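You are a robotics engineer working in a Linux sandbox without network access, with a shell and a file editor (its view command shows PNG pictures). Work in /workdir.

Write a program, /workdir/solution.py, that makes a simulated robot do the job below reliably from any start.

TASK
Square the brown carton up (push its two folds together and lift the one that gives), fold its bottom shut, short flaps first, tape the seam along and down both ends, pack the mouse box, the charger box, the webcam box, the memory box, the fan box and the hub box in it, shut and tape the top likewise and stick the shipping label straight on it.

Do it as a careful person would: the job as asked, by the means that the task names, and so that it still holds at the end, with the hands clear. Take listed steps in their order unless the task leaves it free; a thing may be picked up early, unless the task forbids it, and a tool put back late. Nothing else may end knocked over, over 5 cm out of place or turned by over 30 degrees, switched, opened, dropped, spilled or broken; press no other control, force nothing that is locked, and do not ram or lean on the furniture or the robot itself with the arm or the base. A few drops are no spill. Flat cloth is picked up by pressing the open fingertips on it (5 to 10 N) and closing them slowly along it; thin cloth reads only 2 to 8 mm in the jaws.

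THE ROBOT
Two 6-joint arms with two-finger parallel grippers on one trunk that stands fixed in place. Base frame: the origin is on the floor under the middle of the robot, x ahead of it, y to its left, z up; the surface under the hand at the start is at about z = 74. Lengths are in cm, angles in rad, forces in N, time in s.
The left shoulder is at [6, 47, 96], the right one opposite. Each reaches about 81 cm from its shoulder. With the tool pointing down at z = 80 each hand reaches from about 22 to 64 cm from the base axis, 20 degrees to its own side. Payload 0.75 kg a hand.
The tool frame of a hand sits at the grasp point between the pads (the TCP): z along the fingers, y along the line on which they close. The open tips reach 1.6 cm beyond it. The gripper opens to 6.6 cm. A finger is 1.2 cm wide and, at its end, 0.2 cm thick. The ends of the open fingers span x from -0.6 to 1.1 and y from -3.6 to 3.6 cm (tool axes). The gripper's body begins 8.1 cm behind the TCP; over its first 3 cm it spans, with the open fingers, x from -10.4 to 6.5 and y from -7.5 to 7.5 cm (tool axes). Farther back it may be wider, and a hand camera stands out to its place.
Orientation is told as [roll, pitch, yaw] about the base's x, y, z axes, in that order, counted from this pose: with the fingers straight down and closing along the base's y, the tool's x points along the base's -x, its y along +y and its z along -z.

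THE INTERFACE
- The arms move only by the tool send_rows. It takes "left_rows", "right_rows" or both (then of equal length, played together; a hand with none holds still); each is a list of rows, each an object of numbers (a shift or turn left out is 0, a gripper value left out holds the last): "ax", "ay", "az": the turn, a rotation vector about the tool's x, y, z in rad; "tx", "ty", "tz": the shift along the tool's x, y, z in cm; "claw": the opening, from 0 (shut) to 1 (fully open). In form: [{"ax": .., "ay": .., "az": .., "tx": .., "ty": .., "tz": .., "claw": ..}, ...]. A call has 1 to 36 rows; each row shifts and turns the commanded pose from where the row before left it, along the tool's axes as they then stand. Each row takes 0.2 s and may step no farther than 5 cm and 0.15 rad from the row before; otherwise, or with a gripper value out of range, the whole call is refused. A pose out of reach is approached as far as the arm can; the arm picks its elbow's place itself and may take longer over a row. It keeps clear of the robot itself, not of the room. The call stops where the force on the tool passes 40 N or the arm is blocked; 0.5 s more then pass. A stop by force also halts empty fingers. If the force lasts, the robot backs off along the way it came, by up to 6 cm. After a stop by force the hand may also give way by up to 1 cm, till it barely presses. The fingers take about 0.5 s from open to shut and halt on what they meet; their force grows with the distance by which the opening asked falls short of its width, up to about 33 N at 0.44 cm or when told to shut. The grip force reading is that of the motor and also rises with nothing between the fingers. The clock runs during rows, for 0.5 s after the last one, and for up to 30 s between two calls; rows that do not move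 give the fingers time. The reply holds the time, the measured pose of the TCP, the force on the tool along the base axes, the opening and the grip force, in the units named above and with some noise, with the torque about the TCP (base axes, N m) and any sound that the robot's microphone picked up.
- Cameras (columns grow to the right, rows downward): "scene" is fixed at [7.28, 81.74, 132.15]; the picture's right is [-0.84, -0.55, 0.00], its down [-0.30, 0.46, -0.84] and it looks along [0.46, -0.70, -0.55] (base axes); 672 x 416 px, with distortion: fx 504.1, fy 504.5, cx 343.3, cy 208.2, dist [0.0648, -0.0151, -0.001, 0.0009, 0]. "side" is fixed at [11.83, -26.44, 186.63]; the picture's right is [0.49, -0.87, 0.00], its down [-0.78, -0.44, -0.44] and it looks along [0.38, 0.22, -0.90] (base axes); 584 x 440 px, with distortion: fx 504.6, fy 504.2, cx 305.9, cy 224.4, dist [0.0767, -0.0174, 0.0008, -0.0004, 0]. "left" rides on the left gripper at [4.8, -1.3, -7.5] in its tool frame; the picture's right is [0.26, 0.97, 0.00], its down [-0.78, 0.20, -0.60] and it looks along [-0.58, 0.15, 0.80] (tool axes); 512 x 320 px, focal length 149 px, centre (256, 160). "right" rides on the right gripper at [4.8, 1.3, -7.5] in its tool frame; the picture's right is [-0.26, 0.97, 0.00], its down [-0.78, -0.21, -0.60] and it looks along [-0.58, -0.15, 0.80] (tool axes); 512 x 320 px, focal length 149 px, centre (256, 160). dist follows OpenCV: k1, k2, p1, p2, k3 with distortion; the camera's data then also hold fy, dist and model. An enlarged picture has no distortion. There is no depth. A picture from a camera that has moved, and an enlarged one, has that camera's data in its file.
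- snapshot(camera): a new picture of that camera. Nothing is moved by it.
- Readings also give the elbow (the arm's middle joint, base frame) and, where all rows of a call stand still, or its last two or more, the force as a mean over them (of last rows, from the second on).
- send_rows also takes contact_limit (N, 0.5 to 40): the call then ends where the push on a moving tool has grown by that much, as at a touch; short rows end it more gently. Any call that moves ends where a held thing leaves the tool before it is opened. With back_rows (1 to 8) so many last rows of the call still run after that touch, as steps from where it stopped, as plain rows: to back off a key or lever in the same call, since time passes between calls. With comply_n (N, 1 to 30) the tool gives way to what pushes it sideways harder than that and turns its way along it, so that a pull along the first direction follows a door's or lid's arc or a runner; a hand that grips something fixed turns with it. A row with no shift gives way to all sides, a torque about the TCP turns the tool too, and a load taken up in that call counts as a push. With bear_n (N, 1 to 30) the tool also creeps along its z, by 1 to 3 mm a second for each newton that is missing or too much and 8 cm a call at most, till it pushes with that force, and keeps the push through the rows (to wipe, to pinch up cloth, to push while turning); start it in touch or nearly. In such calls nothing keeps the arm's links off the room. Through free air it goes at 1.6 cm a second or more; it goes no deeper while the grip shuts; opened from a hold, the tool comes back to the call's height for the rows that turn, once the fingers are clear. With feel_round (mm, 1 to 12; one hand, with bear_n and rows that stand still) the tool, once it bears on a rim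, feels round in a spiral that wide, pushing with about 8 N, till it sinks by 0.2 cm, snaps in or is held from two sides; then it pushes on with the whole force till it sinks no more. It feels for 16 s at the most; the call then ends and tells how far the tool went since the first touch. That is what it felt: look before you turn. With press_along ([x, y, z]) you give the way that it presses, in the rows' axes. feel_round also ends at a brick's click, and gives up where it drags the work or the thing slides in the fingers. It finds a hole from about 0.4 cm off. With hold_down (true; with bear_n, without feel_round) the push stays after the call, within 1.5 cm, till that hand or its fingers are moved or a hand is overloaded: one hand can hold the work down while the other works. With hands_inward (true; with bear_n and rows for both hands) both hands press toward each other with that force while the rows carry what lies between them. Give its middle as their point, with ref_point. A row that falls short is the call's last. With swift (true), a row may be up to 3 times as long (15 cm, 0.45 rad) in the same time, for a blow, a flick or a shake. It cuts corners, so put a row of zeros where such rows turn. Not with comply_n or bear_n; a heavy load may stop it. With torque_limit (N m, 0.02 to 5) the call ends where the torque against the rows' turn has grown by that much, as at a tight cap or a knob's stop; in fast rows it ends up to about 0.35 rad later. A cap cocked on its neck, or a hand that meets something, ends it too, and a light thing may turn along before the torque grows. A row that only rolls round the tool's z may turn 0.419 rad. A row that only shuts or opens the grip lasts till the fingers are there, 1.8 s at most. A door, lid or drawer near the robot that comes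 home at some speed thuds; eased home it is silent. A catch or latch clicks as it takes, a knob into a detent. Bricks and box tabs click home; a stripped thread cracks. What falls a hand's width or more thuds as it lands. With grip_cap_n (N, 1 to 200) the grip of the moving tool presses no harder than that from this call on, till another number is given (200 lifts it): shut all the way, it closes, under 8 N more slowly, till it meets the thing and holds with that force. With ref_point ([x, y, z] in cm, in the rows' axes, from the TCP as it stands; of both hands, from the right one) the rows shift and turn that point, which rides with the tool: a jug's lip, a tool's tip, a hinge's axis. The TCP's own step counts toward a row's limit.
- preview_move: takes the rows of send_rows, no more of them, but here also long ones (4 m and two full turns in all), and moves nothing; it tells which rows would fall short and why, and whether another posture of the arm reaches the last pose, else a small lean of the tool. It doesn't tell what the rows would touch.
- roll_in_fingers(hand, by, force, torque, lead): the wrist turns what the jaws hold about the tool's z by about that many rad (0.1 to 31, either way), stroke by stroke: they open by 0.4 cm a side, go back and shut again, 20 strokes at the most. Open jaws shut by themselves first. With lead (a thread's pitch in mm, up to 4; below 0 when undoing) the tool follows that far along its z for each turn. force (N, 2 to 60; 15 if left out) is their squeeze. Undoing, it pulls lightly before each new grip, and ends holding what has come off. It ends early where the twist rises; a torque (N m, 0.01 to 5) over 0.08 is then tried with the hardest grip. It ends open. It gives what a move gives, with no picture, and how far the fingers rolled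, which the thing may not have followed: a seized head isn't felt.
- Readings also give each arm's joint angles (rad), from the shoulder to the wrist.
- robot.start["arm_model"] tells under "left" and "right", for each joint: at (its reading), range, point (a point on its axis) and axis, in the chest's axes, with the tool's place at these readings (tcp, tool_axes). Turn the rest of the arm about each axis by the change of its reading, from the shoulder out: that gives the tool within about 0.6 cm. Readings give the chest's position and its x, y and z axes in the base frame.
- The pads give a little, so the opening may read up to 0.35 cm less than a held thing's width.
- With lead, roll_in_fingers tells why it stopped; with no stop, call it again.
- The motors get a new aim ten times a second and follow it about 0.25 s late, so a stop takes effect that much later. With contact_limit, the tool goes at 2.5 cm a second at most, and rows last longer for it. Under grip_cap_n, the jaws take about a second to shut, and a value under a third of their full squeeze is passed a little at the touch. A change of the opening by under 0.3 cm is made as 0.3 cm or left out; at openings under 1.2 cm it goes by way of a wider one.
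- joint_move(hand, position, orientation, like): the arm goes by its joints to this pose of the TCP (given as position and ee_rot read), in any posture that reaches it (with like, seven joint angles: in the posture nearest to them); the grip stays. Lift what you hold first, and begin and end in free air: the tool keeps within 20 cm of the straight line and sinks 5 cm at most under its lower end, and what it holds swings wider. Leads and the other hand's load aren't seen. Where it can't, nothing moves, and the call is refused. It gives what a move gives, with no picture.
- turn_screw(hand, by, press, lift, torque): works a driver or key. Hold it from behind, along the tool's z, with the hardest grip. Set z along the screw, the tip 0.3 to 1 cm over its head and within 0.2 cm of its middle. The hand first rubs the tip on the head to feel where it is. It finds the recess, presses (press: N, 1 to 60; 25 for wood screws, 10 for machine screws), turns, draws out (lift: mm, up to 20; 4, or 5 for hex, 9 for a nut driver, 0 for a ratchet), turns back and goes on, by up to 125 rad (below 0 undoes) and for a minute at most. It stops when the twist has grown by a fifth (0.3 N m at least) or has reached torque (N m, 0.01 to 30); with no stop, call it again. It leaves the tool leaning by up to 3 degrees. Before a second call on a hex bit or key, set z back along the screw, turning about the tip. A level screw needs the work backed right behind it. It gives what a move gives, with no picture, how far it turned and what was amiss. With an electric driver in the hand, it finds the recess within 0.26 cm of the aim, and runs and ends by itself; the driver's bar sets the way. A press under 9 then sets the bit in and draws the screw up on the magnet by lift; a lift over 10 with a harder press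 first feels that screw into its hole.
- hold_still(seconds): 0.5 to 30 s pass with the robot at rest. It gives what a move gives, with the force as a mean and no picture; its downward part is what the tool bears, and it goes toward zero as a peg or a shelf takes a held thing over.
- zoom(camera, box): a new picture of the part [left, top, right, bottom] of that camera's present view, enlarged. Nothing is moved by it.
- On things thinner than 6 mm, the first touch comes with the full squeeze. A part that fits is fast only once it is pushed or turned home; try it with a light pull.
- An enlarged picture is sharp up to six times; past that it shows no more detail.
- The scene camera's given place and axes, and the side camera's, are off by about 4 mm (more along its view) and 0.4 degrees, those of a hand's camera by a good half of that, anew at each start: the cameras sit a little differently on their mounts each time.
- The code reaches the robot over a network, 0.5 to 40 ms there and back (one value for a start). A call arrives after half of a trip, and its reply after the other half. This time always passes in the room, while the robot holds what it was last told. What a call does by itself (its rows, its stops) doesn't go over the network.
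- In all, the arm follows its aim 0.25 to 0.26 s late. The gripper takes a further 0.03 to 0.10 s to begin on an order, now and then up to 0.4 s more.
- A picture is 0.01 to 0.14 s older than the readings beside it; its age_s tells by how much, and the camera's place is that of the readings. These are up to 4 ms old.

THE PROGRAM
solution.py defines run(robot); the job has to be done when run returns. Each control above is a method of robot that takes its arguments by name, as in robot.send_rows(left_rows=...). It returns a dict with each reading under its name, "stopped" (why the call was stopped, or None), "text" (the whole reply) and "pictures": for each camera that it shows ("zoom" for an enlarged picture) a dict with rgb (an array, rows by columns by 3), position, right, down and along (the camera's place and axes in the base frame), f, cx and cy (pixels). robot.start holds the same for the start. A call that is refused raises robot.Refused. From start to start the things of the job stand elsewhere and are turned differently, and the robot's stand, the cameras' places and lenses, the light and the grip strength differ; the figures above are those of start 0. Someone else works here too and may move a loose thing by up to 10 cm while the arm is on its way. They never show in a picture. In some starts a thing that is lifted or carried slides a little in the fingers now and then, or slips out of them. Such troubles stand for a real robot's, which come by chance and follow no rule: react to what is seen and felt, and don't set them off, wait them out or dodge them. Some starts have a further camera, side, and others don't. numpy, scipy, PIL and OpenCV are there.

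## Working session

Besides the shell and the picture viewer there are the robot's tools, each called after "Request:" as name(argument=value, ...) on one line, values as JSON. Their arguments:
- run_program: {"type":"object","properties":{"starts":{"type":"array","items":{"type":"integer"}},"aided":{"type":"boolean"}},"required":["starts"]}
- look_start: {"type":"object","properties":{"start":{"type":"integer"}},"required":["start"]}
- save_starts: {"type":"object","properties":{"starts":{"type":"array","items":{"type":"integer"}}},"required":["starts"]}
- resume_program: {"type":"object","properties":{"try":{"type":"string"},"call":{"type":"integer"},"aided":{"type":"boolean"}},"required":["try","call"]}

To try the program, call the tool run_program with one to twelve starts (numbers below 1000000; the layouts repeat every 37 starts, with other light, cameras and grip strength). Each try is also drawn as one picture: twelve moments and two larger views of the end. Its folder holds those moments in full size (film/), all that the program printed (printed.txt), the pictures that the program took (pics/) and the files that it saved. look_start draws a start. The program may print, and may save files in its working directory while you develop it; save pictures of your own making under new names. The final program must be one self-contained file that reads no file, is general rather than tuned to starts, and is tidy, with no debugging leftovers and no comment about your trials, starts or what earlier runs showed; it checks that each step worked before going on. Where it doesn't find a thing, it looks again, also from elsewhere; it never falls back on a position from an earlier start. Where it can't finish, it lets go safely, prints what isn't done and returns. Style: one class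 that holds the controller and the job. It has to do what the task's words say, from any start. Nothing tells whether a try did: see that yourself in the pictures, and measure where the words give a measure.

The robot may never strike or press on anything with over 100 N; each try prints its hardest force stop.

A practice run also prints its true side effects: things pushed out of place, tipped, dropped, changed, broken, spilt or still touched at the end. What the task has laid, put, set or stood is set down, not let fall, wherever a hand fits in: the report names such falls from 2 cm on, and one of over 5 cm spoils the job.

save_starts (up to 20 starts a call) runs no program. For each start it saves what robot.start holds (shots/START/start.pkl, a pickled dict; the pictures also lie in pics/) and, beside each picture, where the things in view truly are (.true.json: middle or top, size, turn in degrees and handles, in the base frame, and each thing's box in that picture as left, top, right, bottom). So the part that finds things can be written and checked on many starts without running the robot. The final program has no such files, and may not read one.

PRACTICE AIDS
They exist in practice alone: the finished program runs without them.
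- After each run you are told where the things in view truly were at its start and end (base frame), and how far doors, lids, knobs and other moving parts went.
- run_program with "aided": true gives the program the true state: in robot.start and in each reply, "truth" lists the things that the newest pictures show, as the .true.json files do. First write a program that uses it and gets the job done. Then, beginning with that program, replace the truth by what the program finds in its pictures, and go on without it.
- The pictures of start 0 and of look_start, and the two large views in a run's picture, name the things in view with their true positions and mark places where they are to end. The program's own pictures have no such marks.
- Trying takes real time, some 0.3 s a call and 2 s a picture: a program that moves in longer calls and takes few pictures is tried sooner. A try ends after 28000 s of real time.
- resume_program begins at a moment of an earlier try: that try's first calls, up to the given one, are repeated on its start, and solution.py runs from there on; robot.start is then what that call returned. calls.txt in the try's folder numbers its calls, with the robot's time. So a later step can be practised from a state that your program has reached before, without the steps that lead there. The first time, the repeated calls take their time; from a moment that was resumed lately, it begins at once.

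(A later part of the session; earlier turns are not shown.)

```bash
cd /workdir && cat p/e_arms*
```

```text
# ---------------------------------------------------------------- the robot at work

TABLE_TOP = np.array([block((10, -90, 70), (110, 90, TABLE))])
BACKDROP = np.array([block((72, -90, TABLE), (110, 90, 130))])
CARRYING_HEIGHT = 93.
RETRIES = 3


def finger_points(opening):
    return np.array([(x * (.6 + .29 * back), side * (opening / 2 + outer * (.25 + .27 * back)), TIP - back)
                     for back in (0, 1.2, 2.5, 4, 5.5, 7.1) for x in (-1, 0, 1) for side in (-1, 1) for outer in (0, 1)])


BODY_POINTS = lattice(HAND_BODY, 3.8)


def hand_points(pose, opening):
    return pose[0] + np.vstack([finger_points(opening), BODY_POINTS]) @ pose[1].T


def gap_between(points, solids):
    return distances(points, solids).min(initial=99)


def steps_needed(start, end, speed):
    turned = norm(turn_of(end[1] @ start[1].T))
    return int(max(norm(end[0] - start[0]) / (.2 * speed), turned / min(.12, .012 * speed))) + 1


def straight(start, end, count):
    """Poses in even steps after the start, up to the end."""
    spin = turn_of(end[1] @ start[1].T)
    return [(start[0] + share * (end[0] - start[0]), turn(share * spin) @ start[1]) for share in np.arange(1, count + 1) / count]


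def filled(poses):
    return poses[:1] + [pose for start, end in zip(poses, poses[1:]) for pose in straight(start, end, steps_needed(start, end, 15))]


def apart(first, second):
    """How far two poses differ; a tenth of a radian counts as a centimetre."""
    return max(norm(first[0] - second[0]), 10 * norm(turn_of(first[1] @ second[1].T)))


def lifted(pose, height):
    return at_height(pose[0], height), pose[1]


class Packer:
    """Keeps what is known of the arms, the cameras and the things, and does the job step by step."""

    def __init__(self, robot):
        self.robot, self.reading, self.cameras = robot, robot.start, robot.start['pictures']
        self.error = {camera: np.zeros(len(NO_ERROR) if camera in HANDS else 6) for camera in self.cameras}
        self.mount = {camera: view_of(camera, picture, None, None).told for camera, picture in self.cameras.items()}
        self.arm = {hand: SimpleNamespace(held=None, grasp=None, load=0., way=np.zeros(6)) for hand in HANDS}
        for hand in HANDS:
            self.mount[hand] = compose(inverse(forward(hand, self.joints(hand))[0]), self.mount[hand])
            self.take_over(hand)
        self.things, self.wood, self.taped_shut = {}, dict.fromkeys(self.cameras, 255 * WOOD), False
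        self.wood_end = self.gun_home = self.handle_width = self.swing = None
        self.flat_place = self.stand_place = self.tape_place = self.packing_place = None

    # ------------------------------------------------------------ moving

    def joints(self, hand):
        return np.delete(self.reading[hand + '_joint angles'], 2) * MIRROR[hand]

    def width(self, hand):
        return self.reading[hand + '_width']

    def tool(self, hand, joints):
        return forward(hand, joints, self.error[hand])[0]

    def at(self, hand):
        return self.tool(hand, self.joints(hand))

    def aim(self, hand):
        return self.tool(hand, self.arm[hand].wish)

    def lag(self, hand):
        """How far the tool is kept from its aim."""
        return self.at(hand)[0] - self.aim(hand)[0]

    def take_over(self, hand):
        """Goes on from where the arm is."""
        arm = self.arm[hand]
        arm.wish, arm.bias, arm.synced = self.joints(hand), np.zeros(6), False
        arm.command = forward(hand, arm.wish)[0]

    def sync(self, hand):
        """In free air, brings the arm by its joints to the commanded pose that is kept here."""
        arm = self.arm[hand]
        (place, axes), arm.synced = arm.command, False
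        with contextlib.suppress(self.robot.Refused):
            self.reading = self.robot.joint_move(hand=hand, position=place.tolist(), like=np.insert(arm.wish * MIRROR[hand], 2, 0).tolist(),
                                                 orientation=Rotation.from_matrix(axes @ DOWNWARD).as_euler('xyz').tolist())
            arm.synced = not self.reading['stopped']

    def row(self, hand, joints):
        """The row that brings the arm to these joint angles, for all its sag and friction."""
        arm = self.arm[hand]
        sag, friction = sag_and_friction(hand, joints, arm.load)
        arm.way = np.clip(arm.way + 4 * (joints - arm.wish) / friction, -1, 1)
        arm.bias, arm.wish = arm.bias * np.exp(-1.5 * np.abs(joints - arm.wish).max()), joints
        shift, axes = compose(inverse(arm.command), forward(hand, joints - sag + arm.way * friction + arm.bias)[0])
        spin = turn_of(axes)
        share = 1 / max(1, norm(shift) / 4.95, norm(spin) / .148)
        arm.command = compose(arm.command, (share * shift, turn(share * spin)))
        return dict(zip(('tx', 'ty', 'tz', 'ax', 'ay', 'az'), (share * np.r_[shift, spin]).tolist()))

    def play(self, paths, opening=None):
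        """Sends the arms along equally long lists of joint angles."""
        for start in range(0, max(map(len, paths.values())), 36):
            rows = {hand + '_rows': [self.row(hand, joints) for joints in path[start:start + 36]] for hand, path in paths.items()}
            for hand_rows in rows.values() if opening is not None else ():
                hand_rows[0]['claw'] = float(np.clip(opening / FULL_OPENING, 0, 1))
            self.reading = self.robot.send_rows(**rows)
            for hand, arm in self.arm.items():
                if arm.held:
                    self.things[arm.held].pose = compose(self.at(hand), arm.grasp)
            if self.reading['stopped'] or 'out of reach' in self.reading['text']:
                for hand in HANDS:
                    self.take_over(hand)
                raise RuntimeError(f"the arm stopped short ({self.reading['stopped'] or 'out of reach'})")

    def wait(self, seconds):
        self.reading = self.robot.hold_still(seconds=seconds)

    def grip(self, hand, opening):
        self.play({hand: [self.arm[hand].wish] * 4}, opening)

    def hold(self, hand, name, load=0.):
        arm = self.arm[hand]
        arm.held, arm.grasp, arm.load = name, compose(inverse(self.at(hand)), self.things[name].pose), load

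    def release(self, hand, opening):
        self.arm[hand].held, self.arm[hand].load = None, 0.
        self.grip(hand, opening)

    def holding(self, hand, pose):
        """The tool pose that gives the held thing this pose."""
        return compose(pose, inverse(self.arm[hand].grasp))

    def settle(self, *hands, within=.2):
        """In free air, trims the command till the tools are at their aims."""
        for _ in range(3):
            astray = [hand for hand in hands if norm(self.lag(hand)) > within
                      or norm(turn_of(self.at(hand)[1].T @ self.aim(hand)[1])) > .015]
            if not astray:
                return
            for hand in astray:
                arm = self.arm[hand]
                miss = arm.wish - self.joints(hand)
                miss *= np.abs(miss) > .0012
                way = np.where(miss, np.sign(miss), arm.way)
                caution = .3 * (way - arm.way) * sag_and_friction(hand, arm.wish, arm.load)[1]
                arm.bias, arm.way = arm.bias + miss.clip(-.03, .03) - caution, way
            self.play({hand: [self.arm[hand].wish] * 2 for hand in astray})

    def track(self, hand, poses, joints):
        """The joint angles for a run of close poses; None if the arm cannot follow it."""
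        path = [joints]
        for pose in poses:
            path.append(backward(hand, pose, self.error[hand], path[-1]))
            if path[-1] is None or np.abs(path[-1] - path[-2]).max() > .9:
                return None
        return path[1:]

    def posture(self, hand, poses):
        """Joint angles at the first pose from which the arm can go through them all; None if there are none."""
        first = backward(hand, poses[0], self.error[hand], margin=-9)
        if first is None:
            return None
        flipped = np.r_[first[:3], wrap(first[3] + np.pi), -first[4], wrap(first[5] + np.pi)]
        run = filled(poses)
        paths = (self.track(hand, run, joints) for joints in (first, flipped))
        return next((path[0] for path in paths if path), None)

    def move(self, goals, speed=15., frame=(np.zeros(3), np.eye(3))):
        """Takes the tools through their lists of poses, in straight lines and in step."""
        runs = {hand: [self.aim(hand)] for hand in goals}
        for poses in zip(*goals.values()):
            ends = dict(zip(goals, (compose(frame, pose) for pose in poses)))
            count = max(steps_needed(runs[hand][-1], ends[hand], speed) for hand in goals)
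            for hand in goals:
                runs[hand] += straight(runs[hand][-1], ends[hand], count)
        paths = {hand: self.track(hand, run[1:], self.arm[hand].wish) for hand, run in runs.items()}
        if None in paths.values():
            raise RuntimeError('a pose is out of reach')
        self.play(paths)

    def solids(self, *without):
        return np.vstack([NOTHING] + [solids_of(item) for name, item in self.things.items() if name not in without])

    def arm_solids(self, hand):
        return arm_solids(hand, self.joints(hand), self.error[hand], self.width(hand))

    def obstacles(self, hand):
        other = RIGHT if hand == LEFT else LEFT
        return np.vstack([TABLE_TOP, BACKDROP, PLATFORM, self.arm_solids(other), self.solids(self.arm[hand].held)])

    def joint_line(self, hand, start, end):
        """Joint angles in even steps that fit in rows."""
        count = int(np.abs(end - start).max() / .125) + 1
        while True:
            path = list(np.linspace(start, end, count + 1))
            poses = [self.tool(hand, joints) for joints in path]
            worst = max(max(norm(a[0] - b[0]) / 4.2, norm(turn_of(a[1].T @ b[1])) / .125) for a, b in zip(poses, poses[1:]))
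            if worst <= 1:
                return path[1:]
            count = int(count * worst) + 1

    def route(self, hand, goal):
        """Joint angles that lead to the goal, clear of all that is known."""
        arm, obstacles = self.arm[hand], self.obstacles(hand)
        carried = [lattice(placed(shape(self.things[arm.held].kind, ())[0], arm.grasp), 3)] if arm.held else []
        local = np.vstack([finger_points(self.width(hand)), BODY_POINTS] + carried)

        def gaps(joints):
            (place, axes), elbow, wrist, _ = forward(hand, joints, self.error[hand])
            return np.minimum(distances(place + local @ axes.T, obstacles).min(1),
                              distances(np.linspace(elbow, wrist, 7), obstacles).min(1) - 5)

        def above(joints):
            pose = self.tool(hand, joints)
            inward = unit(at_height(SHOULDER[hand] - pose[0], 0))
            ways = 6 * UP, 14 * UP + 4 * inward, 24 * UP + 10 * inward, 8 * UP - 8 * pose[1][:, 2], 10 * UP - 3 * inward
            found = (backward(hand, shifted(pose, way), self.error[hand], joints) for way in ways)
            return [()] + [(tuple(joints),) for joints in found if joints is not None]

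        @functools.lru_cache(None)
        def leg(start, end, margin):
            path = self.joint_line(hand, vec(*start), vec(*end))
            return path if all((gaps(joints) >= np.minimum(margin, least)).all() for joints in path) else None

        least = np.minimum(gaps(arm.wish), gaps(goal)) - .3
        middle, dice = (arm.wish + goal) / 2, np.random.default_rng(0)
        vias = [PARK * MIRROR[hand]] + [np.clip(middle - vec(0, .4, 0, 0, 0, 0) + dice.normal(0, .4, 6), LOWEST + .1, HIGHEST - .1)
                                        for _ in range(12)]
        routes = [(tuple(arm.wish), *out, *via, *back, tuple(goal)) for out, via, back in
                  itertools.product(above(arm.wish), [()] + [(tuple(via),) for via in vias], above(goal))]
        routes.sort(key=lambda stops: norm(np.diff(stops, axis=0) * (2, 2, 2, 1, 1, .5)).sum())
        for margin, stops in itertools.product((3, 1.3, .2), routes):
            if all(leg(*ends, margin) for ends in zip(stops, stops[1:])):
                return [joints for ends in zip(stops, stops[1:]) for joints in leg(*ends, margin)]
        raise RuntimeError('the arm finds no free way')

    def pass_straight_wrist(self, hand, path):
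        """Rows cannot steer the wrist while it is straight, so the arm goes by its joints there."""
        for joints in path:
            self.row(hand, joints)
        self.sync(hand)
        if not self.arm[hand].synced:
            self.take_over(hand)
            raise RuntimeError('the arm does not get past its straight wrist')

    def travel(self, hand, goal, opening=None):
        if np.abs(goal - self.arm[hand].wish).max() > 1e-3 or opening is not None:
            for bent, part in itertools.groupby(self.route(hand, goal) + [goal], lambda joints: joints is goal or abs(joints[4]) > .25):
                if bent:
                    self.play({hand: list(part)}, opening)
                else:
                    self.pass_straight_wrist(hand, part)
        if not self.arm[hand].synced:
            self.sync(hand)

    def approach(self, hand, poses, frame=(np.zeros(3), np.eye(3)), opening=None):
        """Travels to the first pose, in a posture from which the others can be followed."""
        goal = self.posture(hand, [compose(frame, pose) for pose in poses])
        if goal is None:
            raise RuntimeError('a pose is out of reach')
        self.travel(hand, goal, opening)

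    def park(self, *hands):
        for hand in hands:
            self.travel(hand, PARK * MIRROR[hand])
```

```bash
cd /workdir && sed -n 1,330p p/g_job*
```

```text
    # ------------------------------------------------------------ the boxes

    def lay_out_work(self):
        """Chooses the places where the carton is opened, stood up, taped and packed, clear of the tape gun.

        If the gun lies so far to the left that the arm could not hold it out over the carton, it is to move over a little.
        """
        gun, feeder = self.things['gun'], solids_of(self.things['feeder'])
        solids = solids_of(gun)
        edge = corners(solids)[..., 1].max()
        shift = np.clip(edge + 16, 0, min(3.8, gap_between(lattice(solids, 1), feeder) - 1)) if edge > -14.5 else 0
        self.gun_home, edge = shifted(gun.pose, -shift * ACROSS), edge - shift
        self.stand_place, self.tape_place = vec(38.3, max(0, edge + 16), 0), vec(37.6, max(-6, edge + 10), 0)
        self.packing_place = vec(37.5, np.clip(edge + 24, 6, 9.5), 0)
        for y in max(9, edge + 31) + np.arange(10):
            self.flat_place = vec(44.3, y, TABLE), turn(UP * np.radians(-100))
            hand = hand_points(compose(self.flat_place, at_fold(-1, 28.5, .1, .55)), FULL_OPENING)
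            if gap_between(hand + shift * ACROSS, solids) > 1:
                break

    def work_room(self):
        """The room that the carton and the left hand need."""
        y = self.flat_place[0][1]
        return np.array([block((0, -90, 70), (110, max(27, y + 16), 99)), block((0, 0, 77), (110, y + 19, 99)),
                         block((28, 0, 78), (44, 47, 99))])

    def room_for(self, hand, pose, opening, others, spare=.8):
        """How much room the hand has at a box, up to 1 cm; below zero if it cannot get there with reach to spare."""
        farther = shifted(pose, spare * unit(pose[0] - SHOULDER[hand]))
        if self.posture(hand, [shifted(farther, 7 * UP), farther, pose]) is None:
            return -1
        points = hand_points(pose, opening)
        return min(1, gap_between(points, np.vstack([PLATFORM, others])), points[-len(BODY_POINTS):, 2].min() - TABLE - .5)

    def best_grasp(self, hand, name):
        """The cost, the pose in the box's axes and the opening of the best way to take a box."""
        item, size, others, best = self.things[name], BOXES[name], self.solids(name), (9, None, None)
        for lean, flip in itertools.product(LEANS, range(4)):
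            if awkwardness(lean) >= best[0]:
                break
            for shift in {0, -np.sign(lean[0]) * (size[flip % 2] / 2 - 1.6)}:
                way = gripping(size, flip, .5, shift, *lean)
                room = self.room_for(hand, compose(item.pose, way[0]), way[1], others) if way else -1
                cost = awkwardness(lean) + .02 * abs(shift) + 2 * (1 - room)
                if room > .1 and cost < best[0]:
                    best = cost, *way
        return best

    def packing_grasp(self, name, things):
        """The box's pose, turned so that it can be taken for packing, and how it is taken; None if it cannot."""
        plan, size, names = PACKING[name], BOXES[name], list(PACKING)
        grasp, opening = gripping(size, 2, plan.lift, plan.shift)
        others = np.vstack([solids_of(things[other]) for other in names[names.index(name) + 1:] + ['carton']])
        poses = [compose(things[name].pose, (0 * UP, turn(UP * SQUARE * flip))) for flip in range(0, 4, 1 if size[0] == size[1] else 2)]
        rooms = [self.room_for(LEFT, compose(pose, grasp), opening, others) for pose in poses]
        return (poses[np.argmax(rooms)], grasp, opening) if max(rooms) > .4 else None

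    def in_the_way(self, name):
        points = lattice(solids_of(self.things[name]), 2)
        return gap_between(points, self.work_room()) < 0 or not self.packing_grasp(name, self.things)

    def free_places(self, name):
        """Poses on the table where the box is out of the way and can be taken for packing."""
        size, found = BOXES[name], []
        others = np.vstack([self.solids(name), grown(self.work_room(), -.7)])
        places = grid(vec(46, 48, TABLE + size[2] / 2), 13.5, 18, 1.5).reshape(-1, 3)
        off_wood = np.clip(places[:, 1] + 6 - self.wood_end, 0, 6) * (3 if name == 'charger' else .3)
        for yaw in np.radians(np.arange(0, 180, 30)):
            points = lattice(solids_of(thing(name, 0 * UP, yaw)), 2.5)
            gaps = distances((places[:, None] + points).reshape(-1, 3), others).min(0).reshape(len(places), -1).min(1)
            costs = np.abs(gaps - 2.8) - .04 * np.minimum(places[:, 1], 54) + off_wood
            found += [(cost, place, yaw) for cost, gap, place in zip(costs, gaps, places) if gap > 1.5]
        settled = [other for other in BOXES if other != name and other in self.things and not self.in_the_way(other)]
        for _, place, yaw in sorted(found, key=lambda entry: entry[0]):
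            things = {**self.things, name: thing(name, place, yaw)}
            if all(self.packing_grasp(other, things) for other in [name] + settled):
                yield from ((place, turn(UP * angle)) for angle in (yaw, yaw + np.pi))

    def handover_places(self, name):
        """Poses on top of the flat carton where the left hand can take over a box from the right one."""
        carton = self.things['carton'].pose
        places = [compose(carton, (vec(u, v, 1.15 + BOXES[name][2] / 2), np.eye(3)))[0] for u in range(0, 17, 2) for v in (-4, 0, 4)]
        for place in sorted(places, key=lambda place: norm(place[:2] - (40, 4))):
            yield from ((place, turn(UP * yaw)) for yaw in np.radians(np.arange(0, 360, 30)))

    def take_box(self, hand, name, grasp, opening):
        frame = self.close_in(hand, name, grasp, opening, 3)
        if self.room_for(hand, compose(frame, grasp), opening, self.solids(name), 0) < -.1:
            raise RuntimeError(f'there is no room for the fingers at the {name} box')
        self.move({hand: [grasp]}, 6, frame)
        if norm(self.lag(hand)) > 1.2:
            raise RuntimeError(f'the fingers do not get round the {name} box')
        self.grip(hand, 0)
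        place, axes = compose(inverse(self.at(hand)), frame)
        across = np.abs(axes[1, :2]).argmax()
        if abs(self.width(hand) + .1 - BOXES[name][across]) > .45:
            raise RuntimeError(f'the {name} box is not in the fingers')
        aligned = turn(np.cross(axes[:, across], ACROSS * np.sign(axes[1, across]))) @ axes
        self.things[name].pose = compose(self.at(hand), (place * (1, 0, 1), aligned))
        self.hold(hand, name, 1.)
        self.move({hand: [shifted(self.aim(hand), 7 * UP)]}, 12)

    def set_box_down(self, hand):
        """Sets the held box down out of the way, or within the reach of the left hand."""
        name = self.arm[hand].held
        opening, others = min(FULL_OPENING, self.width(hand) + 1.5), self.solids(name)
        for place in self.free_places(name) if hand == LEFT else self.handover_places(name):
            pose = self.holding(hand, place)
            if self.room_for(hand, pose, opening, others) > .3:
                break
        else:
            raise RuntimeError(f'there is no free place for the {name} box')
        self.approach(hand, [shifted(pose, 7 * UP), pose])
        self.move({hand: [shifted(pose, 2 * UP)]}, 10)
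        self.settle(hand, within=.3)
        self.move({hand: [pose]}, 4)
        self.release(hand, opening)
        self.things[name].pose = place
        self.move({hand: [shifted(pose, 7 * UP)]}, 12)
        self.find(name, [hand])

    def move_box(self, names):
        """Moves the one of these boxes that is easiest to take."""
        for hand in HANDS:
            name, (_, grasp, opening) = min(((name, self.best_grasp(hand, name)) for name in names), key=lambda entry: entry[1][0])
            if grasp:
                self.park(*(other for other in HANDS if other != hand))
                self.take_box(hand, name, grasp, opening)
                return self.set_box_down(hand)
        raise RuntimeError(f'neither hand can take the {names[0]} box')

    def make_room(self):
        for _ in range(2 * len(BOXES)):
            names = [name for name in BOXES if self.in_the_way(name)]
            if not names:
                return self.slide_gun_home()
            self.move_box(names)
        raise RuntimeError('the boxes are still in the way')

    def in_carton(self, name):
        place = compose(inverse(self.things['carton'].pose), self.things[name].pose)[0]
        return (np.abs(place) < (HALF_LENGTH, HALF_WIDTH, SHORT_HINGE - 1)).all()

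    def pack(self, name):
        """Sets a box down in the carton. One that has fallen in is set down anew if the fingers can get at it."""
        plan = PACKING[name]
        self.park(RIGHT)
        if not self.packing_grasp(name, self.things):
            if self.in_carton(name) and not self.best_grasp(LEFT, name)[1]:
                del self.things[name]
                return
            self.move_box([name])
        self.things[name].pose, grasp, opening = self.packing_grasp(name, self.things)
        self.take_box(LEFT, name, grasp, opening)
        carton, planned = self.things['carton'].pose, compose(packed(name), grasp)
        height = CARRYING_HEIGHT - carton[0][2]
        over = lifted(shifted(planned, plan.aside * ACROSS), height)
        entry = vec(over[0][0] / 2, 19, height), over[1]
        self.approach(LEFT, [entry, over, planned], carton)
        carton = self.find('carton', [LEFT]).pose
        self.move({LEFT: [over]}, 15, carton)
        self.gauge(LEFT, vec(.7, .05, .7, .02, .15, .02))
        slid = self.arm[LEFT].grasp[0] - inverse(grasp)[0]
        if norm(slid) > 1.2 or norm(turn_of(self.arm[LEFT].grasp[1] @ grasp[1])) > .2:
            raise RuntimeError(f'the {name} box has slid in the fingers')
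        goal = shifted(planned, -planned[1] @ slid)
        above = shifted(goal, (5.6 if plan.aside else 4) * UP)
        self.move({LEFT: [shifted(above, plan.aside * ACROSS)]}, 10, carton)
        self.settle(LEFT, within=.15)
        self.move({LEFT: [above, goal]}, 4, carton)
        if self.lag(LEFT)[2] > 1.2:
            raise RuntimeError(f'the {name} box does not go down into the carton')
        self.release(LEFT, self.width(LEFT) + .9)
        self.things[name].pose = compose(carton, (plan.place + (FLOOR + BOXES[name][2] / 2) * UP, turn(UP * heading(plan.way))))
        if name == 'webcam':
            self.nudge_to_wall(goal, carton)
        self.move({LEFT: [lifted(goal, height)]}, 10, carton)
        self.check_packed(name)
        del self.things[name]
        self.move({LEFT: [entry]}, 15, carton)

    def nudge_to_wall(self, let_go, carton):
        """Pushes the box that was just let go up to the left wall, which leaves room for a long one beside it."""
        along = (let_go[0] + TIP * let_go[1][:, 2])[0]
        over, beside, pushed = ((vec(along, across, FLOOR + height) - TIP * let_go[1][:, 2], let_go[1])
                                for across, height in ((.6, 7), (.6, 3.4), (3.1, 3.4)))
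        self.move({LEFT: [shifted(let_go, 4 * UP), over]}, 10, carton)
        self.grip(LEFT, 0)
        self.settle(LEFT)
        self.move({LEFT: [beside, pushed, shifted(pushed, -ACROSS), over]}, 4, carton)

    def check_packed(self, name):
        item = self.things[name]
        views = self.look(item.pose[0], 9, [LEFT])
        if max(search(item, [view], [evidence(view, item, self.solids(name))], 2, [0])[1] for view in views) < .2:
            raise RuntimeError(f'the {name} box does not lie at its place in the carton')

    # ------------------------------------------------------------ squaring the carton up

    def touch(self, hand, frames):
        """A pose of the fingertips on the flat carton that they can keep while it slides through these poses."""
        middle, along = (0, range(-8, 3, 2)) if hand == LEFT else (22, range(20, 25, 2))
        for u, v in sorted(itertools.product(along, range(-10, 11, 2)), key=lambda at: np.hypot(at[0] - middle, at[1])):
            for lean in 0, .1:
                pose = fingertips(vec(u, v, 1.1), mix(-UP, SIDE[hand] * AHEAD, lean), -ACROSS)
                run = [compose(frame, shifted(pose, rise * UP)) for frame in frames for rise in (5, 0)]
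                if min(place[0] for place, _ in run) > min(31, frames[0][0][0]) and self.posture(hand, run) is not None:
                    return pose
        return None

    def drag_carton(self):
        """Slides the flat carton, under the fingertips, to where both hands have room at its folds."""
        for _ in range(5):
            start, end = self.things['carton'].pose, self.flat_place
            askew = norm(turn_of(start[1] @ end[1].T)) > .08
            if norm(start[0] - end[0]) < 1.5 and not askew:
                return
            between = start[0] + (end[0] - start[0]) * ACROSS, start[1]
            ways = [(HANDS, [between, end]), (HANDS, [(start[0], end[1])]), ([LEFT], [between, (end[0] - 5 * AHEAD, start[1])])]
            for hands, frames in ways if askew else [([LEFT], [between, (end[0], start[1])])]:
                touches = {hand: self.touch(hand, [start] + frames) for hand in hands}
                if all(touches.values()):
                    break
            else:
                raise RuntimeError('the flat carton is out of reach')

            def at(rise, *frames):
                return {hand: [compose(frame, shifted(pose, rise * UP)) for frame in frames] for hand, pose in touches.items()}

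            start = self.hover('carton', {hand: [shifted(pose, 5 * UP), pose] for hand, pose in touches.items()}, 3)
            self.move(at(1.5, start), 10)
            self.move(at(-.7, start), 3)
            self.move(at(-.7, *frames), 4)
            self.move(at(5, frames[-1]), 4)
            self.things['carton'].pose = frames[-1]
            self.find('carton', hands)
        raise RuntimeError('the flat carton does not come along')

    def break_open(self):
        """Pushes the two folds together and lifts the right one."""
        self.drag_carton()
        frame = self.hover('carton', {LEFT: [at_fold(1, -12.5, 7, .35), at_fold(1, -11, .2, .35)],
                                      RIGHT: [at_fold(-1, 28.5, 7, .55), at_fold(-1, 28.5, .1, .55), under_wall(75)]}, FULL_OPENING)
        self.move({LEFT: [at_fold(1, -12.5, 1, .35)], RIGHT: [at_fold(-1, 28.5, 1, .55)]}, 8, frame)
        self.settle(*HANDS)
        self.move({LEFT: [at_fold(1, -12.3, .3, .35), at_fold(1, -11.2, .35, .35)],
                   RIGHT: [at_fold(-1, 28.1, .4, .55), at_fold(-1, 26.1, .45, .55)]}, 2, frame)
        self.move({RIGHT: [at_fold(-1, 25.2, 1.8, .55), at_fold(-1, 24.4, 3.6, .6), under_wall(18, 15.5, 2.2)]}, 2, frame)
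        rise = (25, 15, 1.9), (35, 14.5, 1.3), (45, 14, .9), (55, 14, .6), (65, 14, .6), (78, 14, .6)
        self.move({LEFT: [at_fold(1, -11, 1 + angle / 78, max(.35, np.radians(angle - 38))) for angle, _, _ in rise],
                   RIGHT: [under_wall(*step) for step in rise]}, 4, frame)
        frame = shifted(frame, min(0, self.stand_place[1] + 11 - frame[0][1]) * ACROSS)
        self.move({LEFT: [at_fold(1, -11, 2, .7)], RIGHT: [under_wall(*rise[-1])]}, 4, frame)
        self.wait(3)
        self.move({RIGHT: [under_wall(angle, 14) for angle in (60, 45, 30, 21)]}, 5, frame)
        self.move({LEFT: [at_fold(1, -14, 5, .6), at_fold(1, -16, 14, .5)]}, 10, frame)
        self.things['carton'].pose, self.things['carton'].angles[0] = frame, np.radians(58)
        if self.find('carton', HANDS, [0]).angles[0] > np.radians(78):
            raise RuntimeError('neither fold gives')

    def bend_past_square(self, push):
        """Pins the lying carton down, and holds its wall at this angle till the creases have set."""
        frame = self.hover('carton', {LEFT: [pinning(8, 3), pinning(0)]}, 0)
        self.move({LEFT: [pinning(4, 2), pinning(2)]}, 8, frame)
        self.settle(LEFT, within=.3)
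        self.move({LEFT: [pinning(-.2)]}, 3, frame)
        angles = np.linspace(80 - np.degrees(self.things['carton'].angles[0]), push, 16)
        sweep = [under_wall(angles[0], 18)] + [under_wall(angle) for angle in angles]
        self.approach(RIGHT, sweep, frame, FULL_OPENING)
        self.move({RIGHT: sweep}, 8, frame)
        self.wait(10)
        self.move({RIGHT: [under_wall(angle) for angle in np.linspace(push, 60, 10)]}, 8, frame)
        self.move({LEFT: [pinning(2), pinning(6, 3), pinning(20, 3)], RIGHT: [under_wall(55, radius) for radius in (14, 17, 22)]}, 8, frame)
        self.things['carton'].angles[0] = 0

    def square_up(self):
        if self.things['carton'].angles[0] > np.radians(78):
            self.break_open()
        push = 142.
        for _ in range(5):
            self.bend_past_square(push)
            carton = self.find('carton', [RIGHT], [0])
            if carton.angles[0] < np.radians(2.5):
                place, axes = compose(carton.pose, lying_middle(carton.angles[0]))
                self.things['carton'] = thing('tube', place, 0, carton.angles, axes)
                return
            push += min(np.degrees(carton.angles[0]), 6)
        raise RuntimeError('the carton does not stay square')

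    # ------------------------------------------------------------ folding

    def pinch(self, hand):
        """Takes the tube by the flap of its left wall."""
        side = SIDE[hand]
        frame = self.hover('carton', {hand: [pinching(side, 5.5), pinching(side)]}, 5)
        self.move({hand: [pinching(side, 3)]}, 10, frame)
        self.settle(hand)
        self.move({hand: [pinching(side)]}, 6, frame)
        self.grip(hand, 0)
        if not .1 < self.width(hand) < .6:
            raise RuntimeError('the flap is not in the fingers')
        self.hold(hand, 'carton')

    def let_go_of_flap(self, hand):
        self.release(hand, 4.6)
        self.move({hand: [compose(self.aim(hand), (-6 * UP, np.eye(3)))]}, 10)

    def carry_tube(self, hand, poses):
        self.move({hand: [compose(pose, pinching(SIDE[hand])) for pose in poses[:-1]]}, 8)
        self.move({hand: [compose(poses[-1], pinching(SIDE[hand]))]}, 4)

    def stand_up(self):
        self.park(LEFT)
        self.pinch(RIGHT)
        place, axes = self.things['carton'].pose
        standing = self.stand_place + (TABLE + REST_HEIGHT['tube'] + .1) * UP, turn(-UP * SQUARE)
        self.carry_tube(RIGHT, [(place + 4 * UP, axes), (at_height((place + standing[0]) / 2, 92), axes @ turn(-.5 * AHEAD)),
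                                shifted(standing, 4 * UP), standing])
        self.let_go_of_flap(RIGHT)
        self.things['carton'].pose = shifted(standing, -.1 * UP)
        self.find('carton', [RIGHT], [0])

    def fold_short_flap(self, hand):
        """Bends a short flap of the tube in, so far that it stays shut, while the other hand holds the tube."""
        side, index = SIDE[hand], 2 if hand == LEFT else 1
        out = -side * AHEAD
        start = shifted(at_short_corner(side, 0, 6.8, 6.55), 1.5 * out)
        for push in 161, 165, 168:
            sweep = [at_short_corner(side, *step) for step in ((50, 6.3), (70, 5.5), (90,), (115,), (135,), (push,))]
            frame = self.things['carton'].pose
```

```bash
cd /workdir && sed -n 331,755p p/g_job*
```

```text
            self.approach(hand, [shifted(start, 6 * UP + 1.5 * out), start] + sweep, frame, 0)
            self.move({hand: [start]}, 12, frame)
            self.settle(hand)
            self.move({hand: [at_short_corner(side, angle, 6.8, 6.55) for angle in (0, 25)]}, 3, frame)
            self.move({hand: sweep}, 8, frame)
            self.wait(16)
            self.move({hand: [at_short_corner(side, *step) for step in ((120,), (90,), (40,), (15, 12))]}, 10, frame)
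            self.things['carton'].angles[index] = np.radians(87)
            if self.find('carton', [hand], [0, index]).angles[index] > np.radians(82):
                return
        raise RuntimeError('a short flap does not stay down')

    def fold_bottom_short_flaps(self):
        self.pinch(RIGHT)
        self.fold_short_flap(LEFT)
        self.let_go_of_flap(RIGHT)
        self.park(RIGHT)
        self.pinch(LEFT)
        self.fold_short_flap(RIGHT)
        self.park(RIGHT)
        place = self.things['carton'].pose[0]
        poses = [(place + 1.5 * UP, turn(UP * np.radians(yaw))) for yaw in (-90, -60, -30, 0)]
        end = at_height(self.tape_place, TABLE + REST_HEIGHT['tube']), poses[-1][1]
        self.carry_tube(LEFT, poses + [shifted(end, 1.5 * UP), end])
        self.let_go_of_flap(LEFT)
        self.things['carton'].pose = end
        self.find('carton', [LEFT], [0])

    def close_long_flaps(self):
        """Folds the long flaps down from both sides; the left hand stays across the seam."""
        carton = self.things['carton']
        if carton.angles[3:].min() > np.radians(80):
            frame = self.hover('carton', {LEFT: [behind_long_flap(1, 90, 9.2, down) for down in (-7, 2.3)]}, 0)
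            return self.move({LEFT: [behind_long_flap(1, 90, 9.2, 2.3)]}, 4, frame)
        runs = {}
        for (hand, side), angle in zip(SIDE.items(), np.degrees(carton.angles[3:])):
            if carton.angles[3:].max() < -.5:
                angle, runs[hand] = 0, [shifted(at_long_edge(side, -90), 3 * side * ACROSS + rise * UP) for rise in (9, 0)]
                runs[hand] += [at_long_edge(side, angle) for angle in range(-90, 1, 15)]
            else:
                runs[hand] = [shifted(folding_long_flap(side, angle), vec(0, out * side, rise)) for out, rise in ((4, 8), (1.5, .5))]
            runs[hand] += [folding_long_flap(side, min(90, angle + more)) for more in (5, 15, 30, 45, 60, 75)] + [folding_long_flap(side, 90)]
        frame = self.hover('carton', runs, 0)
        self.move({hand: run[1:2] for hand, run in runs.items()}, 10, frame)
        self.settle(*HANDS)
        self.move({hand: run[2:] for hand, run in runs.items()}, 4.5, frame)
        self.move({LEFT: [behind_long_flap(1, 90, radius, -.3) for radius in (7.2, 9.2)]}, 3, frame)
        self.move({LEFT: [behind_long_flap(1, 90, 9.2, 2.3)], RIGHT: [behind_long_flap(-1, 90, 4.5, -1)]}, 3, frame)
        self.move({RIGHT: [behind_long_flap(-1, 90, -7.5, -8)]}, 15, frame)
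        self.things['carton'].angles[1:] = SQUARE
        if self.find('carton', [RIGHT], [0, 3, 4]).angles[3:].min() < np.radians(80):
            raise RuntimeError('the long flaps do not shut')

    def clamp_and_turn(self, start, end, height):
        """Takes the carton between the fingertips of both hands and tips it a quarter turn toward the robot."""
        def both(*steps):
            return {hand: [clamping(side, *step) for step in steps] for hand, side in SIDE.items()}

        self.move(both((start, SQUARE, 2.5), (start, SQUARE, 1)))
        self.settle(*HANDS)
        self.move(both((start, SQUARE, -.6)), 3)
        self.move(both((at_height(start, height), SQUARE, -.6), (at_height(end, height), 0, -.6)), 8)
        self.move(both((end, 0, -.6)), 5)
        self.move(both((end, 0, 2)), 4)

    def turn_over(self):
        grip, crate = vec(2, 0, .7), at_height(self.packing_place, TABLE + REST_HEIGHT['crate'])
        frame = self.hover('carton', {hand: [clamping(side, grip + 10 * UP, SQUARE, 5), clamping(side, grip, SQUARE, 0), clamping(side, grip, 0, 0)]
                                      for hand, side in SIDE.items()}, 5.3)
        halfway = at_height(crate - 2.5 * AHEAD, 87.2)
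        self.clamp_and_turn(compose(frame, (grip, np.eye(3)))[0], halfway, 95)
        again = halfway + 3.9 * AHEAD
        self.move({hand: [clamping(side, again + rise * UP, roll, 2.5) for roll, rise in ((0, 3), (SQUARE, 3))] for hand, side in SIDE.items()})
        end = crate + vec(-2, 0, 3.3)
        self.clamp_and_turn(again, end, 92)
        self.move({hand: [clamping(side, end + 16 * UP, 0, 8)] for hand, side in SIDE.items()})
        self.things['carton'], self.taped_shut = thing('crate', crate, 0, np.zeros(5)), False
        self.find('carton', HANDS)

    def bend_flaps(self, pose_at, angles, seconds, leave):
        """Bends two opposite flaps of the open carton with both hands, and holds them till they have set."""
        runs = {hand: [shifted(pose_at(side, angles[0]), 7 * UP)] + [pose_at(side, angle) for angle in angles] for hand, side in SIDE.items()}
        frame = self.hover('carton', runs, 0)
        self.move({hand: run[1:2] for hand, run in runs.items()}, 12, frame)
        self.settle(*HANDS)
        self.move({hand: run[2:] for hand, run in runs.items()}, 6, frame)
        self.wait(seconds)
        self.move({hand: [pose_at(side, angle) for angle in leave] + [shifted(pose_at(side, leave[-1] * .75), 8 * UP)]
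                   for hand, side in SIDE.items()}, 8, frame)

    def spread_long_flaps(self):
        self.bend_flaps(inside_long_flap, np.linspace(15, -150, 12), 4, (-110, -85, -60))
        self.things['carton'].angles[3:] = -SQUARE
        if self.find('carton', HANDS, [3, 4]).angles[3:].max() > np.radians(-70):
            raise RuntimeError('a long flap does not stay out')

    def fold_top_short_flaps(self):
        for push in 150, 154:
            self.bend_flaps(at_short_middle, np.linspace(-15, push, 9), 18, (85, 60))
            self.things['carton'].angles[1:3] = np.radians(87)
            if self.find('carton', HANDS, [1, 2]).angles[1:3].min() > np.radians(82):
                return
        raise RuntimeError('a short flap does not stay down')

    def shove_to_tape_place(self):
        self.park(RIGHT)
        frame = self.hover('carton', {LEFT: [shifted(shoving(12), 12 * UP), shoving(12), shoving(-10)]}, FULL_OPENING)
        end = vec(frame[0][0], self.tape_place[1], frame[0][2]), np.eye(3)
        self.move({LEFT: [shoving(12), shoving(1)]}, 10, frame)
        self.settle(LEFT)
        self.move({LEFT: [compose(frame, shoving(0)), compose(end, shoving(0))]}, 4)
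        self.move({LEFT: [shoving(12), shifted(shoving(12), 12 * UP)]}, 10, end)
        self.things['carton'].pose = end
        self.find('carton', [LEFT])

    # ------------------------------------------------------------ tape and label

    def rearing_way(self, home):
        """The way up from the gun's place that has most room and does not overtax the shoulder."""
        others = np.vstack([PLATFORM, self.solids('gun')])
        points = np.vstack([lattice(shape('gun', ())[0], 3), hand_points(AT_HANDLE, 2)])
        hanging = compose((self.tape_place + vec(0, -20, 93), np.eye(3)), rolling(9, 0, 10))

        def way_along(pull):
            """It swings no more than the wrist needs."""
            way, swing = [home], 0
            for share, rise in (.2, 0), (.4, 0), (.6, 0), (.8, 0), (1, 0), (1, 4), (1, 9):
                for swing in np.arange(swing, 2, .1):
                    pose = compose(home, reared(share * pull + rise * UP, 1.1 * share + .015 * rise, swing))
                    if backward(RIGHT, compose(pose, AT_HANDLE), self.error[RIGHT], margin=.1) is not None:
                        break
                way.append(pose)
            return way + [hanging]

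        def merit(way):
            tools = [compose(pose, AT_HANDLE) for pose in way]
            if self.posture(RIGHT, tools) is None:
                return -99
            levers = [norm((np.array([place - WRIST_TO_TOOL * axes[:, 2], place]) - SHOULDER[RIGHT])[:, :2]) for place, axes in tools]
            room = min(gap_between(place + points @ axes.T, others) for place, axes in filled(way)[2:])
            return min(room, 2) - .3 * max(0, np.max(np.dot(levers, (1.53, .85))) - 125)

        return max((way_along(-length * mix(AHEAD, ACROSS, angle)) for length in (14, 18, 22, 26, 30) for angle in (0, .15, -.15, .3, .45)), key=merit)

    def grip_gun(self, load):
        left_at = self.things['gun'].pose
        frame = self.close_in(RIGHT, 'gun', AT_HANDLE, 4.6, 5)
        if norm(frame[0] - left_at[0]) > 2.5:
            self.gun_home = frame
        self.move({RIGHT: [AT_HANDLE]}, 6, frame)
        self.settle(RIGHT, within=.3)
        self.grip(RIGHT, 0)
        self.handle_width = self.width(RIGHT)
        if abs(self.handle_width - 2.1) > .3:
            raise RuntimeError('the tape gun is not in the fingers')
        self.hold(RIGHT, 'gun', load)

    def let_go_of_gun(self):
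        self.release(RIGHT, 4.6)
        self.things['gun'].pose = self.gun_home
        self.move({RIGHT: [shifted(self.aim(RIGHT), 12 * UP)]})
        self.find('gun', [RIGHT])

    def slide_gun_home(self):
        for _ in range(3):
            if apart(self.things['gun'].pose, self.gun_home) < 1:
                return
            self.grip_gun(0)
            self.move_gun([self.gun_home], 4)
            self.let_go_of_gun()
        if apart(self.things['gun'].pose, self.gun_home) > 2:
            raise RuntimeError('the tape gun does not come to its place')

    def take_gun(self):
        """Takes the gun by its handle and rears it up, so that it hangs from the fingers."""
        self.grip_gun(4.4)
        self.move_gun(self.rearing_way(self.things['gun'].pose)[1:], 8)

    def move_gun(self, poses, speed, frame=(np.zeros(3), np.eye(3))):
        self.move({RIGHT: [self.holding(RIGHT, pose) for pose in poses]}, speed, frame)

    def gauge_gun(self, side=-1):
        """Looks how the gun sits. It has twisted away from the end that it last pressed on, by as much as the jaws have opened."""
        arm = self.arm[RIGHT]
        twist = np.interp(self.width(RIGHT) - self.handle_width, (0, .23, .45, .7, 1.1), np.radians((0, 10, 17, 24, 32)))
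        arm.grasp = compose((0 * UP, turn(UP * (-side * twist - heading(-arm.grasp[1][:, 0])))), arm.grasp)
        self.things['gun'].pose = compose(self.at(RIGHT), arm.grasp)
        self.gauge(RIGHT, vec(1, .15, .5, .04, .12, .04))

    def put_gun_back(self):
        way = self.rearing_way(self.gun_home)[::-1]
        self.move_gun(way[:1], 10)
        self.gauge_gun()
        self.move_gun(way, 8)
        self.let_go_of_gun()

    def roll(self, speed, *steps):
        """Moves the hanging gun along the seam, as little askew as the wrist allows."""
        frame = self.things['carton'].pose
        for skew in np.arange(.05, .5, .02):
            tools = [self.holding(RIGHT, compose(frame, rolling(*step, skew))) for step in steps]
            to_spare = skew > .18 or backward(RIGHT, tools[-1], self.error[RIGHT], margin=.13) is not None
            if to_spare and self.track(RIGHT, filled([self.aim(RIGHT)] + tools)[1:], self.arm[RIGHT].wish):
                break
        self.move({RIGHT: tools}, speed)

    def roller_height(self):
        return compose(self.things['gun'].pose, (ROLLER, np.eye(3)))[0][2] - self.things['carton'].pose[0][2] - LID

    def feel_roller(self):
        """While the roller bears on the lid, learns how far the gun has slid through the fingers."""
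        arm = self.arm[RIGHT]
        arm.grasp = compose(arm.grasp, ((self.roller_height() - 1.2) * AHEAD, np.eye(3)))

    def tape_end(self, side, tilt, torque):
        """Rolls the tape up the far end (side 1) or down the near one.

        A straight grip gives way before the roller presses enough, so the hand turns on till the handle jams in it.
        """
        heights = [-4.6, -1.25] if side > 0 else [-1.25, -4.85]
        self.roll(6, (13.3 * side, -3.3 - .8 * side, tilt))
        self.settle(RIGHT, within=.35)
        free, inward = self.aim(RIGHT), -side * self.things['carton'].pose[1][:, 0]
        rest, twist = self.reading['right_torque'][1], 0
        self.move({RIGHT: [shifted(free, 1.4 * inward)]}, 5)
        for _ in range(3):
            rise = (self.aim(RIGHT)[0] - free[0]) * UP
            while (lacking := torque - side * (rest - self.reading['right_torque'][1])) > .06:
                twist += np.clip(.2 * lacking, .035, .15)
                if twist > .65:
                    raise RuntimeError('the roller finds no hold on the end of the carton')
                self.move({RIGHT: [compose(shifted(free, rise + (1.4 + twist) * inward), (0 * UP, turn(UP * side * twist)))]}, 5)
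            self.gauge_gun(side)
            for height in heights:
                way = height - self.roller_height()
                self.move({RIGHT: [shifted(self.aim(RIGHT), (way + np.clip(way, -.2, .2)) * UP)]}, 1.2)
            if len(re.findall(r'\brip\b', self.reading['text'])) >= 2:
                break
            heights, torque = [height + .2 * np.sign(height + 2.5) for height in heights], torque + .1
        self.move({RIGHT: [lifted(free, self.aim(RIGHT)[0][2] + 2.5 - side)]}, 6)
        self.gauge_gun(side)

    def check_tape(self):
        """Makes sure that the seam and both ends are more orange than the card beside them, in some view where the tape does not glare."""
        frame, solids = self.things['carton'].pose, self.solids()
        path = [((side * 11.4, 0, LID - down), side * AHEAD) for side in (1, -1) for down in (1.2, 2.7, 4.3)]
        path += [((along, 0, LID + .1), UP) for along in np.arange(-9.9, 10, 1.8)]
        middles, normals = np.transpose(path, (1, 0, 2)) @ frame[1].T
        points = frame[0] + middles[:, None] + np.outer((-1.2, 1.2, -5, 5), frame[1][:, 1])
        self.park(LEFT)
        far, near = ([(side * out, across, LID + rise) for out in (23, 19) for across in (-8, -12, -16) for rise in (4, 8, 12, 16)]
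                     for side in (1, -1))
        above = [(along, across, LID + rise) for rise in (16, 20) for across in (-13, -9) for along in (0, -5)]
        views = [view for eyes, point, radius in ((far, points[1], 8), (above, points[11], 13), (near, points[4], 8))
                 for view in self.peer(RIGHT, frame[0] + np.dot(eyes, frame[1].T), point.mean(0), radius)]
        self.park(RIGHT)
        excess = np.full(len(path), -9.)
        for view in views + self.look(frame[0] + LID * UP, 14):
            seen = in_sight(view, (points + .3 * normals[:, None]).reshape(-1, 3), solids).reshape(-1, 4)
            seen &= (unit(view.pose[0] - points) * normals[:, None]).sum(2) > .2
            saturation = np.ma.array(sample(balanced(view)[1], project(view, points)), mask=~seen)
            excess = np.maximum(excess, (saturation[:, :2].mean(1) - saturation[:, 2:].mean(1)).filled(-9))
        if excess[excess > -9].min(initial=1) < .05 or min(excess[1:3].max(), excess[4:6].max(), np.median(excess[6:])) < .05:
            raise RuntimeError('the tape does not run all along the seam and down both ends')

    def tape_seam(self):
        """Runs the tape up the far end, along the seam and down the near end."""
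        self.close_long_flaps()
        self.take_gun()
        self.roll(10, (13.3, 3, 10))
        self.gauge_gun()
        frame = self.find('carton').pose
        self.tape_end(1, 8, 1.1)
        self.roll(5, (13, 3, 10), (10, 3, 10))
        self.roll(2.5, (10, -.3, 10))
        self.feel_roller()
        self.roll(3, (10, -.6, 10), (5, -.6, 10))
        self.taped_shut = True
        self.move({LEFT: [leaning(1, vec(-2, across, LID + rise)) for across, rise in ((-1.3, 1.5), (5.5, 1.5), (5.5, -2))]}, 7, frame)
        self.roll(4, (-10.7, -.6, 10))
        self.feel_roller()
        self.roll(3, (-11, 1.5, 10), (-14, 1.5, 15))
        self.roll(8, (-14, .5, 35))
        self.tape_end(-1, 60, .87)
        self.roll(6, (-16, -2, 40), (-17, 9, 20))
        self.move({LEFT: [leaning(1, vec(-2, 16, LID + 8))]}, 15, frame)
        self.move_gun([shifted(rolling(-8, 12, -40), -16 * ACROSS)], 15, frame)
        self.put_gun_back()
        self.slide_gun_home()
        self.find('carton')
        self.check_tape()

    def peel_label(self):
        """Takes the label by its free end, with the hand swung so that it can go on to the carton."""
        feeder = self.things['feeder'].pose
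        onward = compose(inverse(feeder), self.things['carton'].pose)

        def way(swing):
            return [at_label(point, swing) for point in PEELING] + [compose(onward, at_label(point, swing)) for point in LAYING]

        def merit(swing):
            """The hand needs room, and its wrist should not have to straighten."""
            run = [compose(feeder, pose) for pose in way(swing)]
            joints = self.posture(RIGHT, run)
            if joints is None:
                return -9
            bend = np.abs(self.track(RIGHT, filled(run), joints))[:, 4].min()
            return min(1.5, gap_between(hand_points(run[1], 3), np.vstack([PLATFORM, self.solids('feeder')]))) + min(1, 4 * bend)

        self.park(LEFT)
        self.swing = max((-.5, .5, -.25, .25, -.75, .75, 0), key=merit)
        peel = way(self.swing)[:len(PEELING)]
        feeder = self.hover('feeder', {RIGHT: way(self.swing)}, 3)
        self.move({RIGHT: peel[1:2]}, 10, feeder)
        self.settle(RIGHT)
        self.move({RIGHT: peel[2:3]}, 5, feeder)
        self.settle(RIGHT, within=.15)
        self.grip(RIGHT, 0)
        self.move({RIGHT: peel[3:]}, 3, feeder)
        left_behind = self.spot('feeder', self.things['feeder'], self.look(feeder[0], 12))
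        if left_behind and left_behind.colour > .45:
            raise RuntimeError('the label is still on its feeder')

    def lay_label(self):
        """Lays the label beside the tape from its far edge on; the left hand holds it while the right one lets go."""
        frame = self.find('carton').pose
        lay = [at_label(point, self.swing) for point in LAYING]
        hold = [leaning(1, LABEL_EDGE + vec(-2.5, 1, rise), .7) for rise in (7, 2, -.8)]
        self.approach(RIGHT, lay, frame)
        self.move({RIGHT: lay[1:2]}, 10, frame)
        self.settle(RIGHT, within=.15)
        self.move({RIGHT: lay[2:]}, 3, frame)
        self.approach(LEFT, hold, frame, 0)
        self.move({LEFT: hold[1:]}, 5, frame)
        self.grip(RIGHT, 1.3)
        self.move({RIGHT: [shifted(lay[-1], way) for way in (vec(-3, 0, .3), vec(-5, 0, 8))]}, 4, frame)
        self.move({LEFT: hold[:1]}, 8, frame)
        self.park(LEFT)

    def press_label(self):
        dabs = [fingertips(LABEL_EDGE + vec(along, 0, rise), mix(-UP, AHEAD, .5), -AHEAD)
                for along in np.linspace(-.7, -10.7, 9) for rise in (1, -.5, 1)]
        frame = self.hover('carton', {RIGHT: [shifted(dabs[0], 4 * UP)] + dabs}, 4)
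        self.move({RIGHT: dabs[:1]}, 8, frame)
        self.move({RIGHT: dabs[1:]}, 3, frame)
        self.move({RIGHT: [shifted(dabs[-1], 6 * UP)]}, 8, frame)
        self.park(RIGHT)
        place, axes = compose(self.find('carton').pose, (LABEL_EDGE - LABEL[0] / 2 * AHEAD, np.eye(3)))
        label = self.spot('label', thing('label', place, axes=axes), self.look(place, 11))
        if not label or norm(turn_of(label.pose[1] @ axes.T)) > .15:
            raise RuntimeError('the label does not lie straight on the carton')

    # ------------------------------------------------------------ the whole job

    def steps(self):
        return [('find the things', self.survey),
                ('make room', self.make_room),
                ('square the carton up', self.square_up),
                ('stand it up', self.stand_up),
                ('fold the short bottom flaps', self.fold_bottom_short_flaps),
                ('shut and tape the bottom', self.tape_seam),
                ('turn the carton over', self.turn_over),
                ('spread its long flaps', self.spread_long_flaps),
                *((f'pack the {name} box', functools.partial(self.pack, name)) for name in PACKING),
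                ('fold the short top flaps', self.fold_top_short_flaps),
                ('push the carton to the tape gun', self.shove_to_tape_place),
                ('shut and tape the top', self.tape_seam),
                ('peel the label off', self.peel_label),
                ('lay it on the carton', self.lay_label),
                ('press it down', self.press_label),
                ('take the hands away', functools.partial(self.park, *HANDS))]

    def back_off(self, hand):
        """Draws the hand back from what it may touch: along its fingers if it can, then upward."""
        for rise in 0, 4:
            pose = self.aim(hand)
            for way in rise * UP - 5 * pose[1][:, 2], 3 * UP - 3 * pose[1][:, 2], 5 * UP:
                if self.track(hand, straight(pose, shifted(pose, way), 4), self.arm[hand].wish):
                    self.move({hand: [shifted(pose, way)]}, 6)
                    break

    def free_hand(self, hand):
        """Puts down what the hand holds, or looks where it has fallen, and draws the hand back."""
        name, width = self.arm[hand].held, self.width(hand)
        if name == 'gun' and width > 1.5:
            self.back_off(hand)
            return self.put_gun_back()
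        if name in BOXES and width > 1.5:
            return self.set_box_down(hand)
        if name == 'carton' and width > .1:
            self.move({hand: [shifted(self.aim(hand), (TABLE - corners(solids_of(self.things[name]))[..., 2].min()) * UP)]}, 4)
        if name or width > .1:
            self.release(hand, min(FULL_OPENING, width + 1.5))
        self.back_off(hand)
        if name not in (None, 'carton'):
            self.find_fallen(name, hand)

    def recover(self):
        """Takes the hands away, and looks at the carton anew."""
        for hand in LEFT, RIGHT:
            self.free_hand(hand)
        self.park(*HANDS)
        if 'carton' in self.things:
            self.find('carton', loose=() if self.taped_shut else range(5))

    def attempt(self, *actions):
        """Whether the actions went through."""
        try:
            for action in actions:
                action()
        except Exception as trouble:
            print('Trouble:', trouble)
            return False
        return True

    def work(self):
        steps = self.steps()
        for done, (_, step) in enumerate(steps):
            if not self.attempt(step) and not any(self.attempt(self.recover, step) for _ in range(RETRIES)):
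                self.attempt(self.recover)
                return print('Not done:', '; '.join(title for title, _ in steps[done:]))


def run(robot):
    Packer(robot).work()
```

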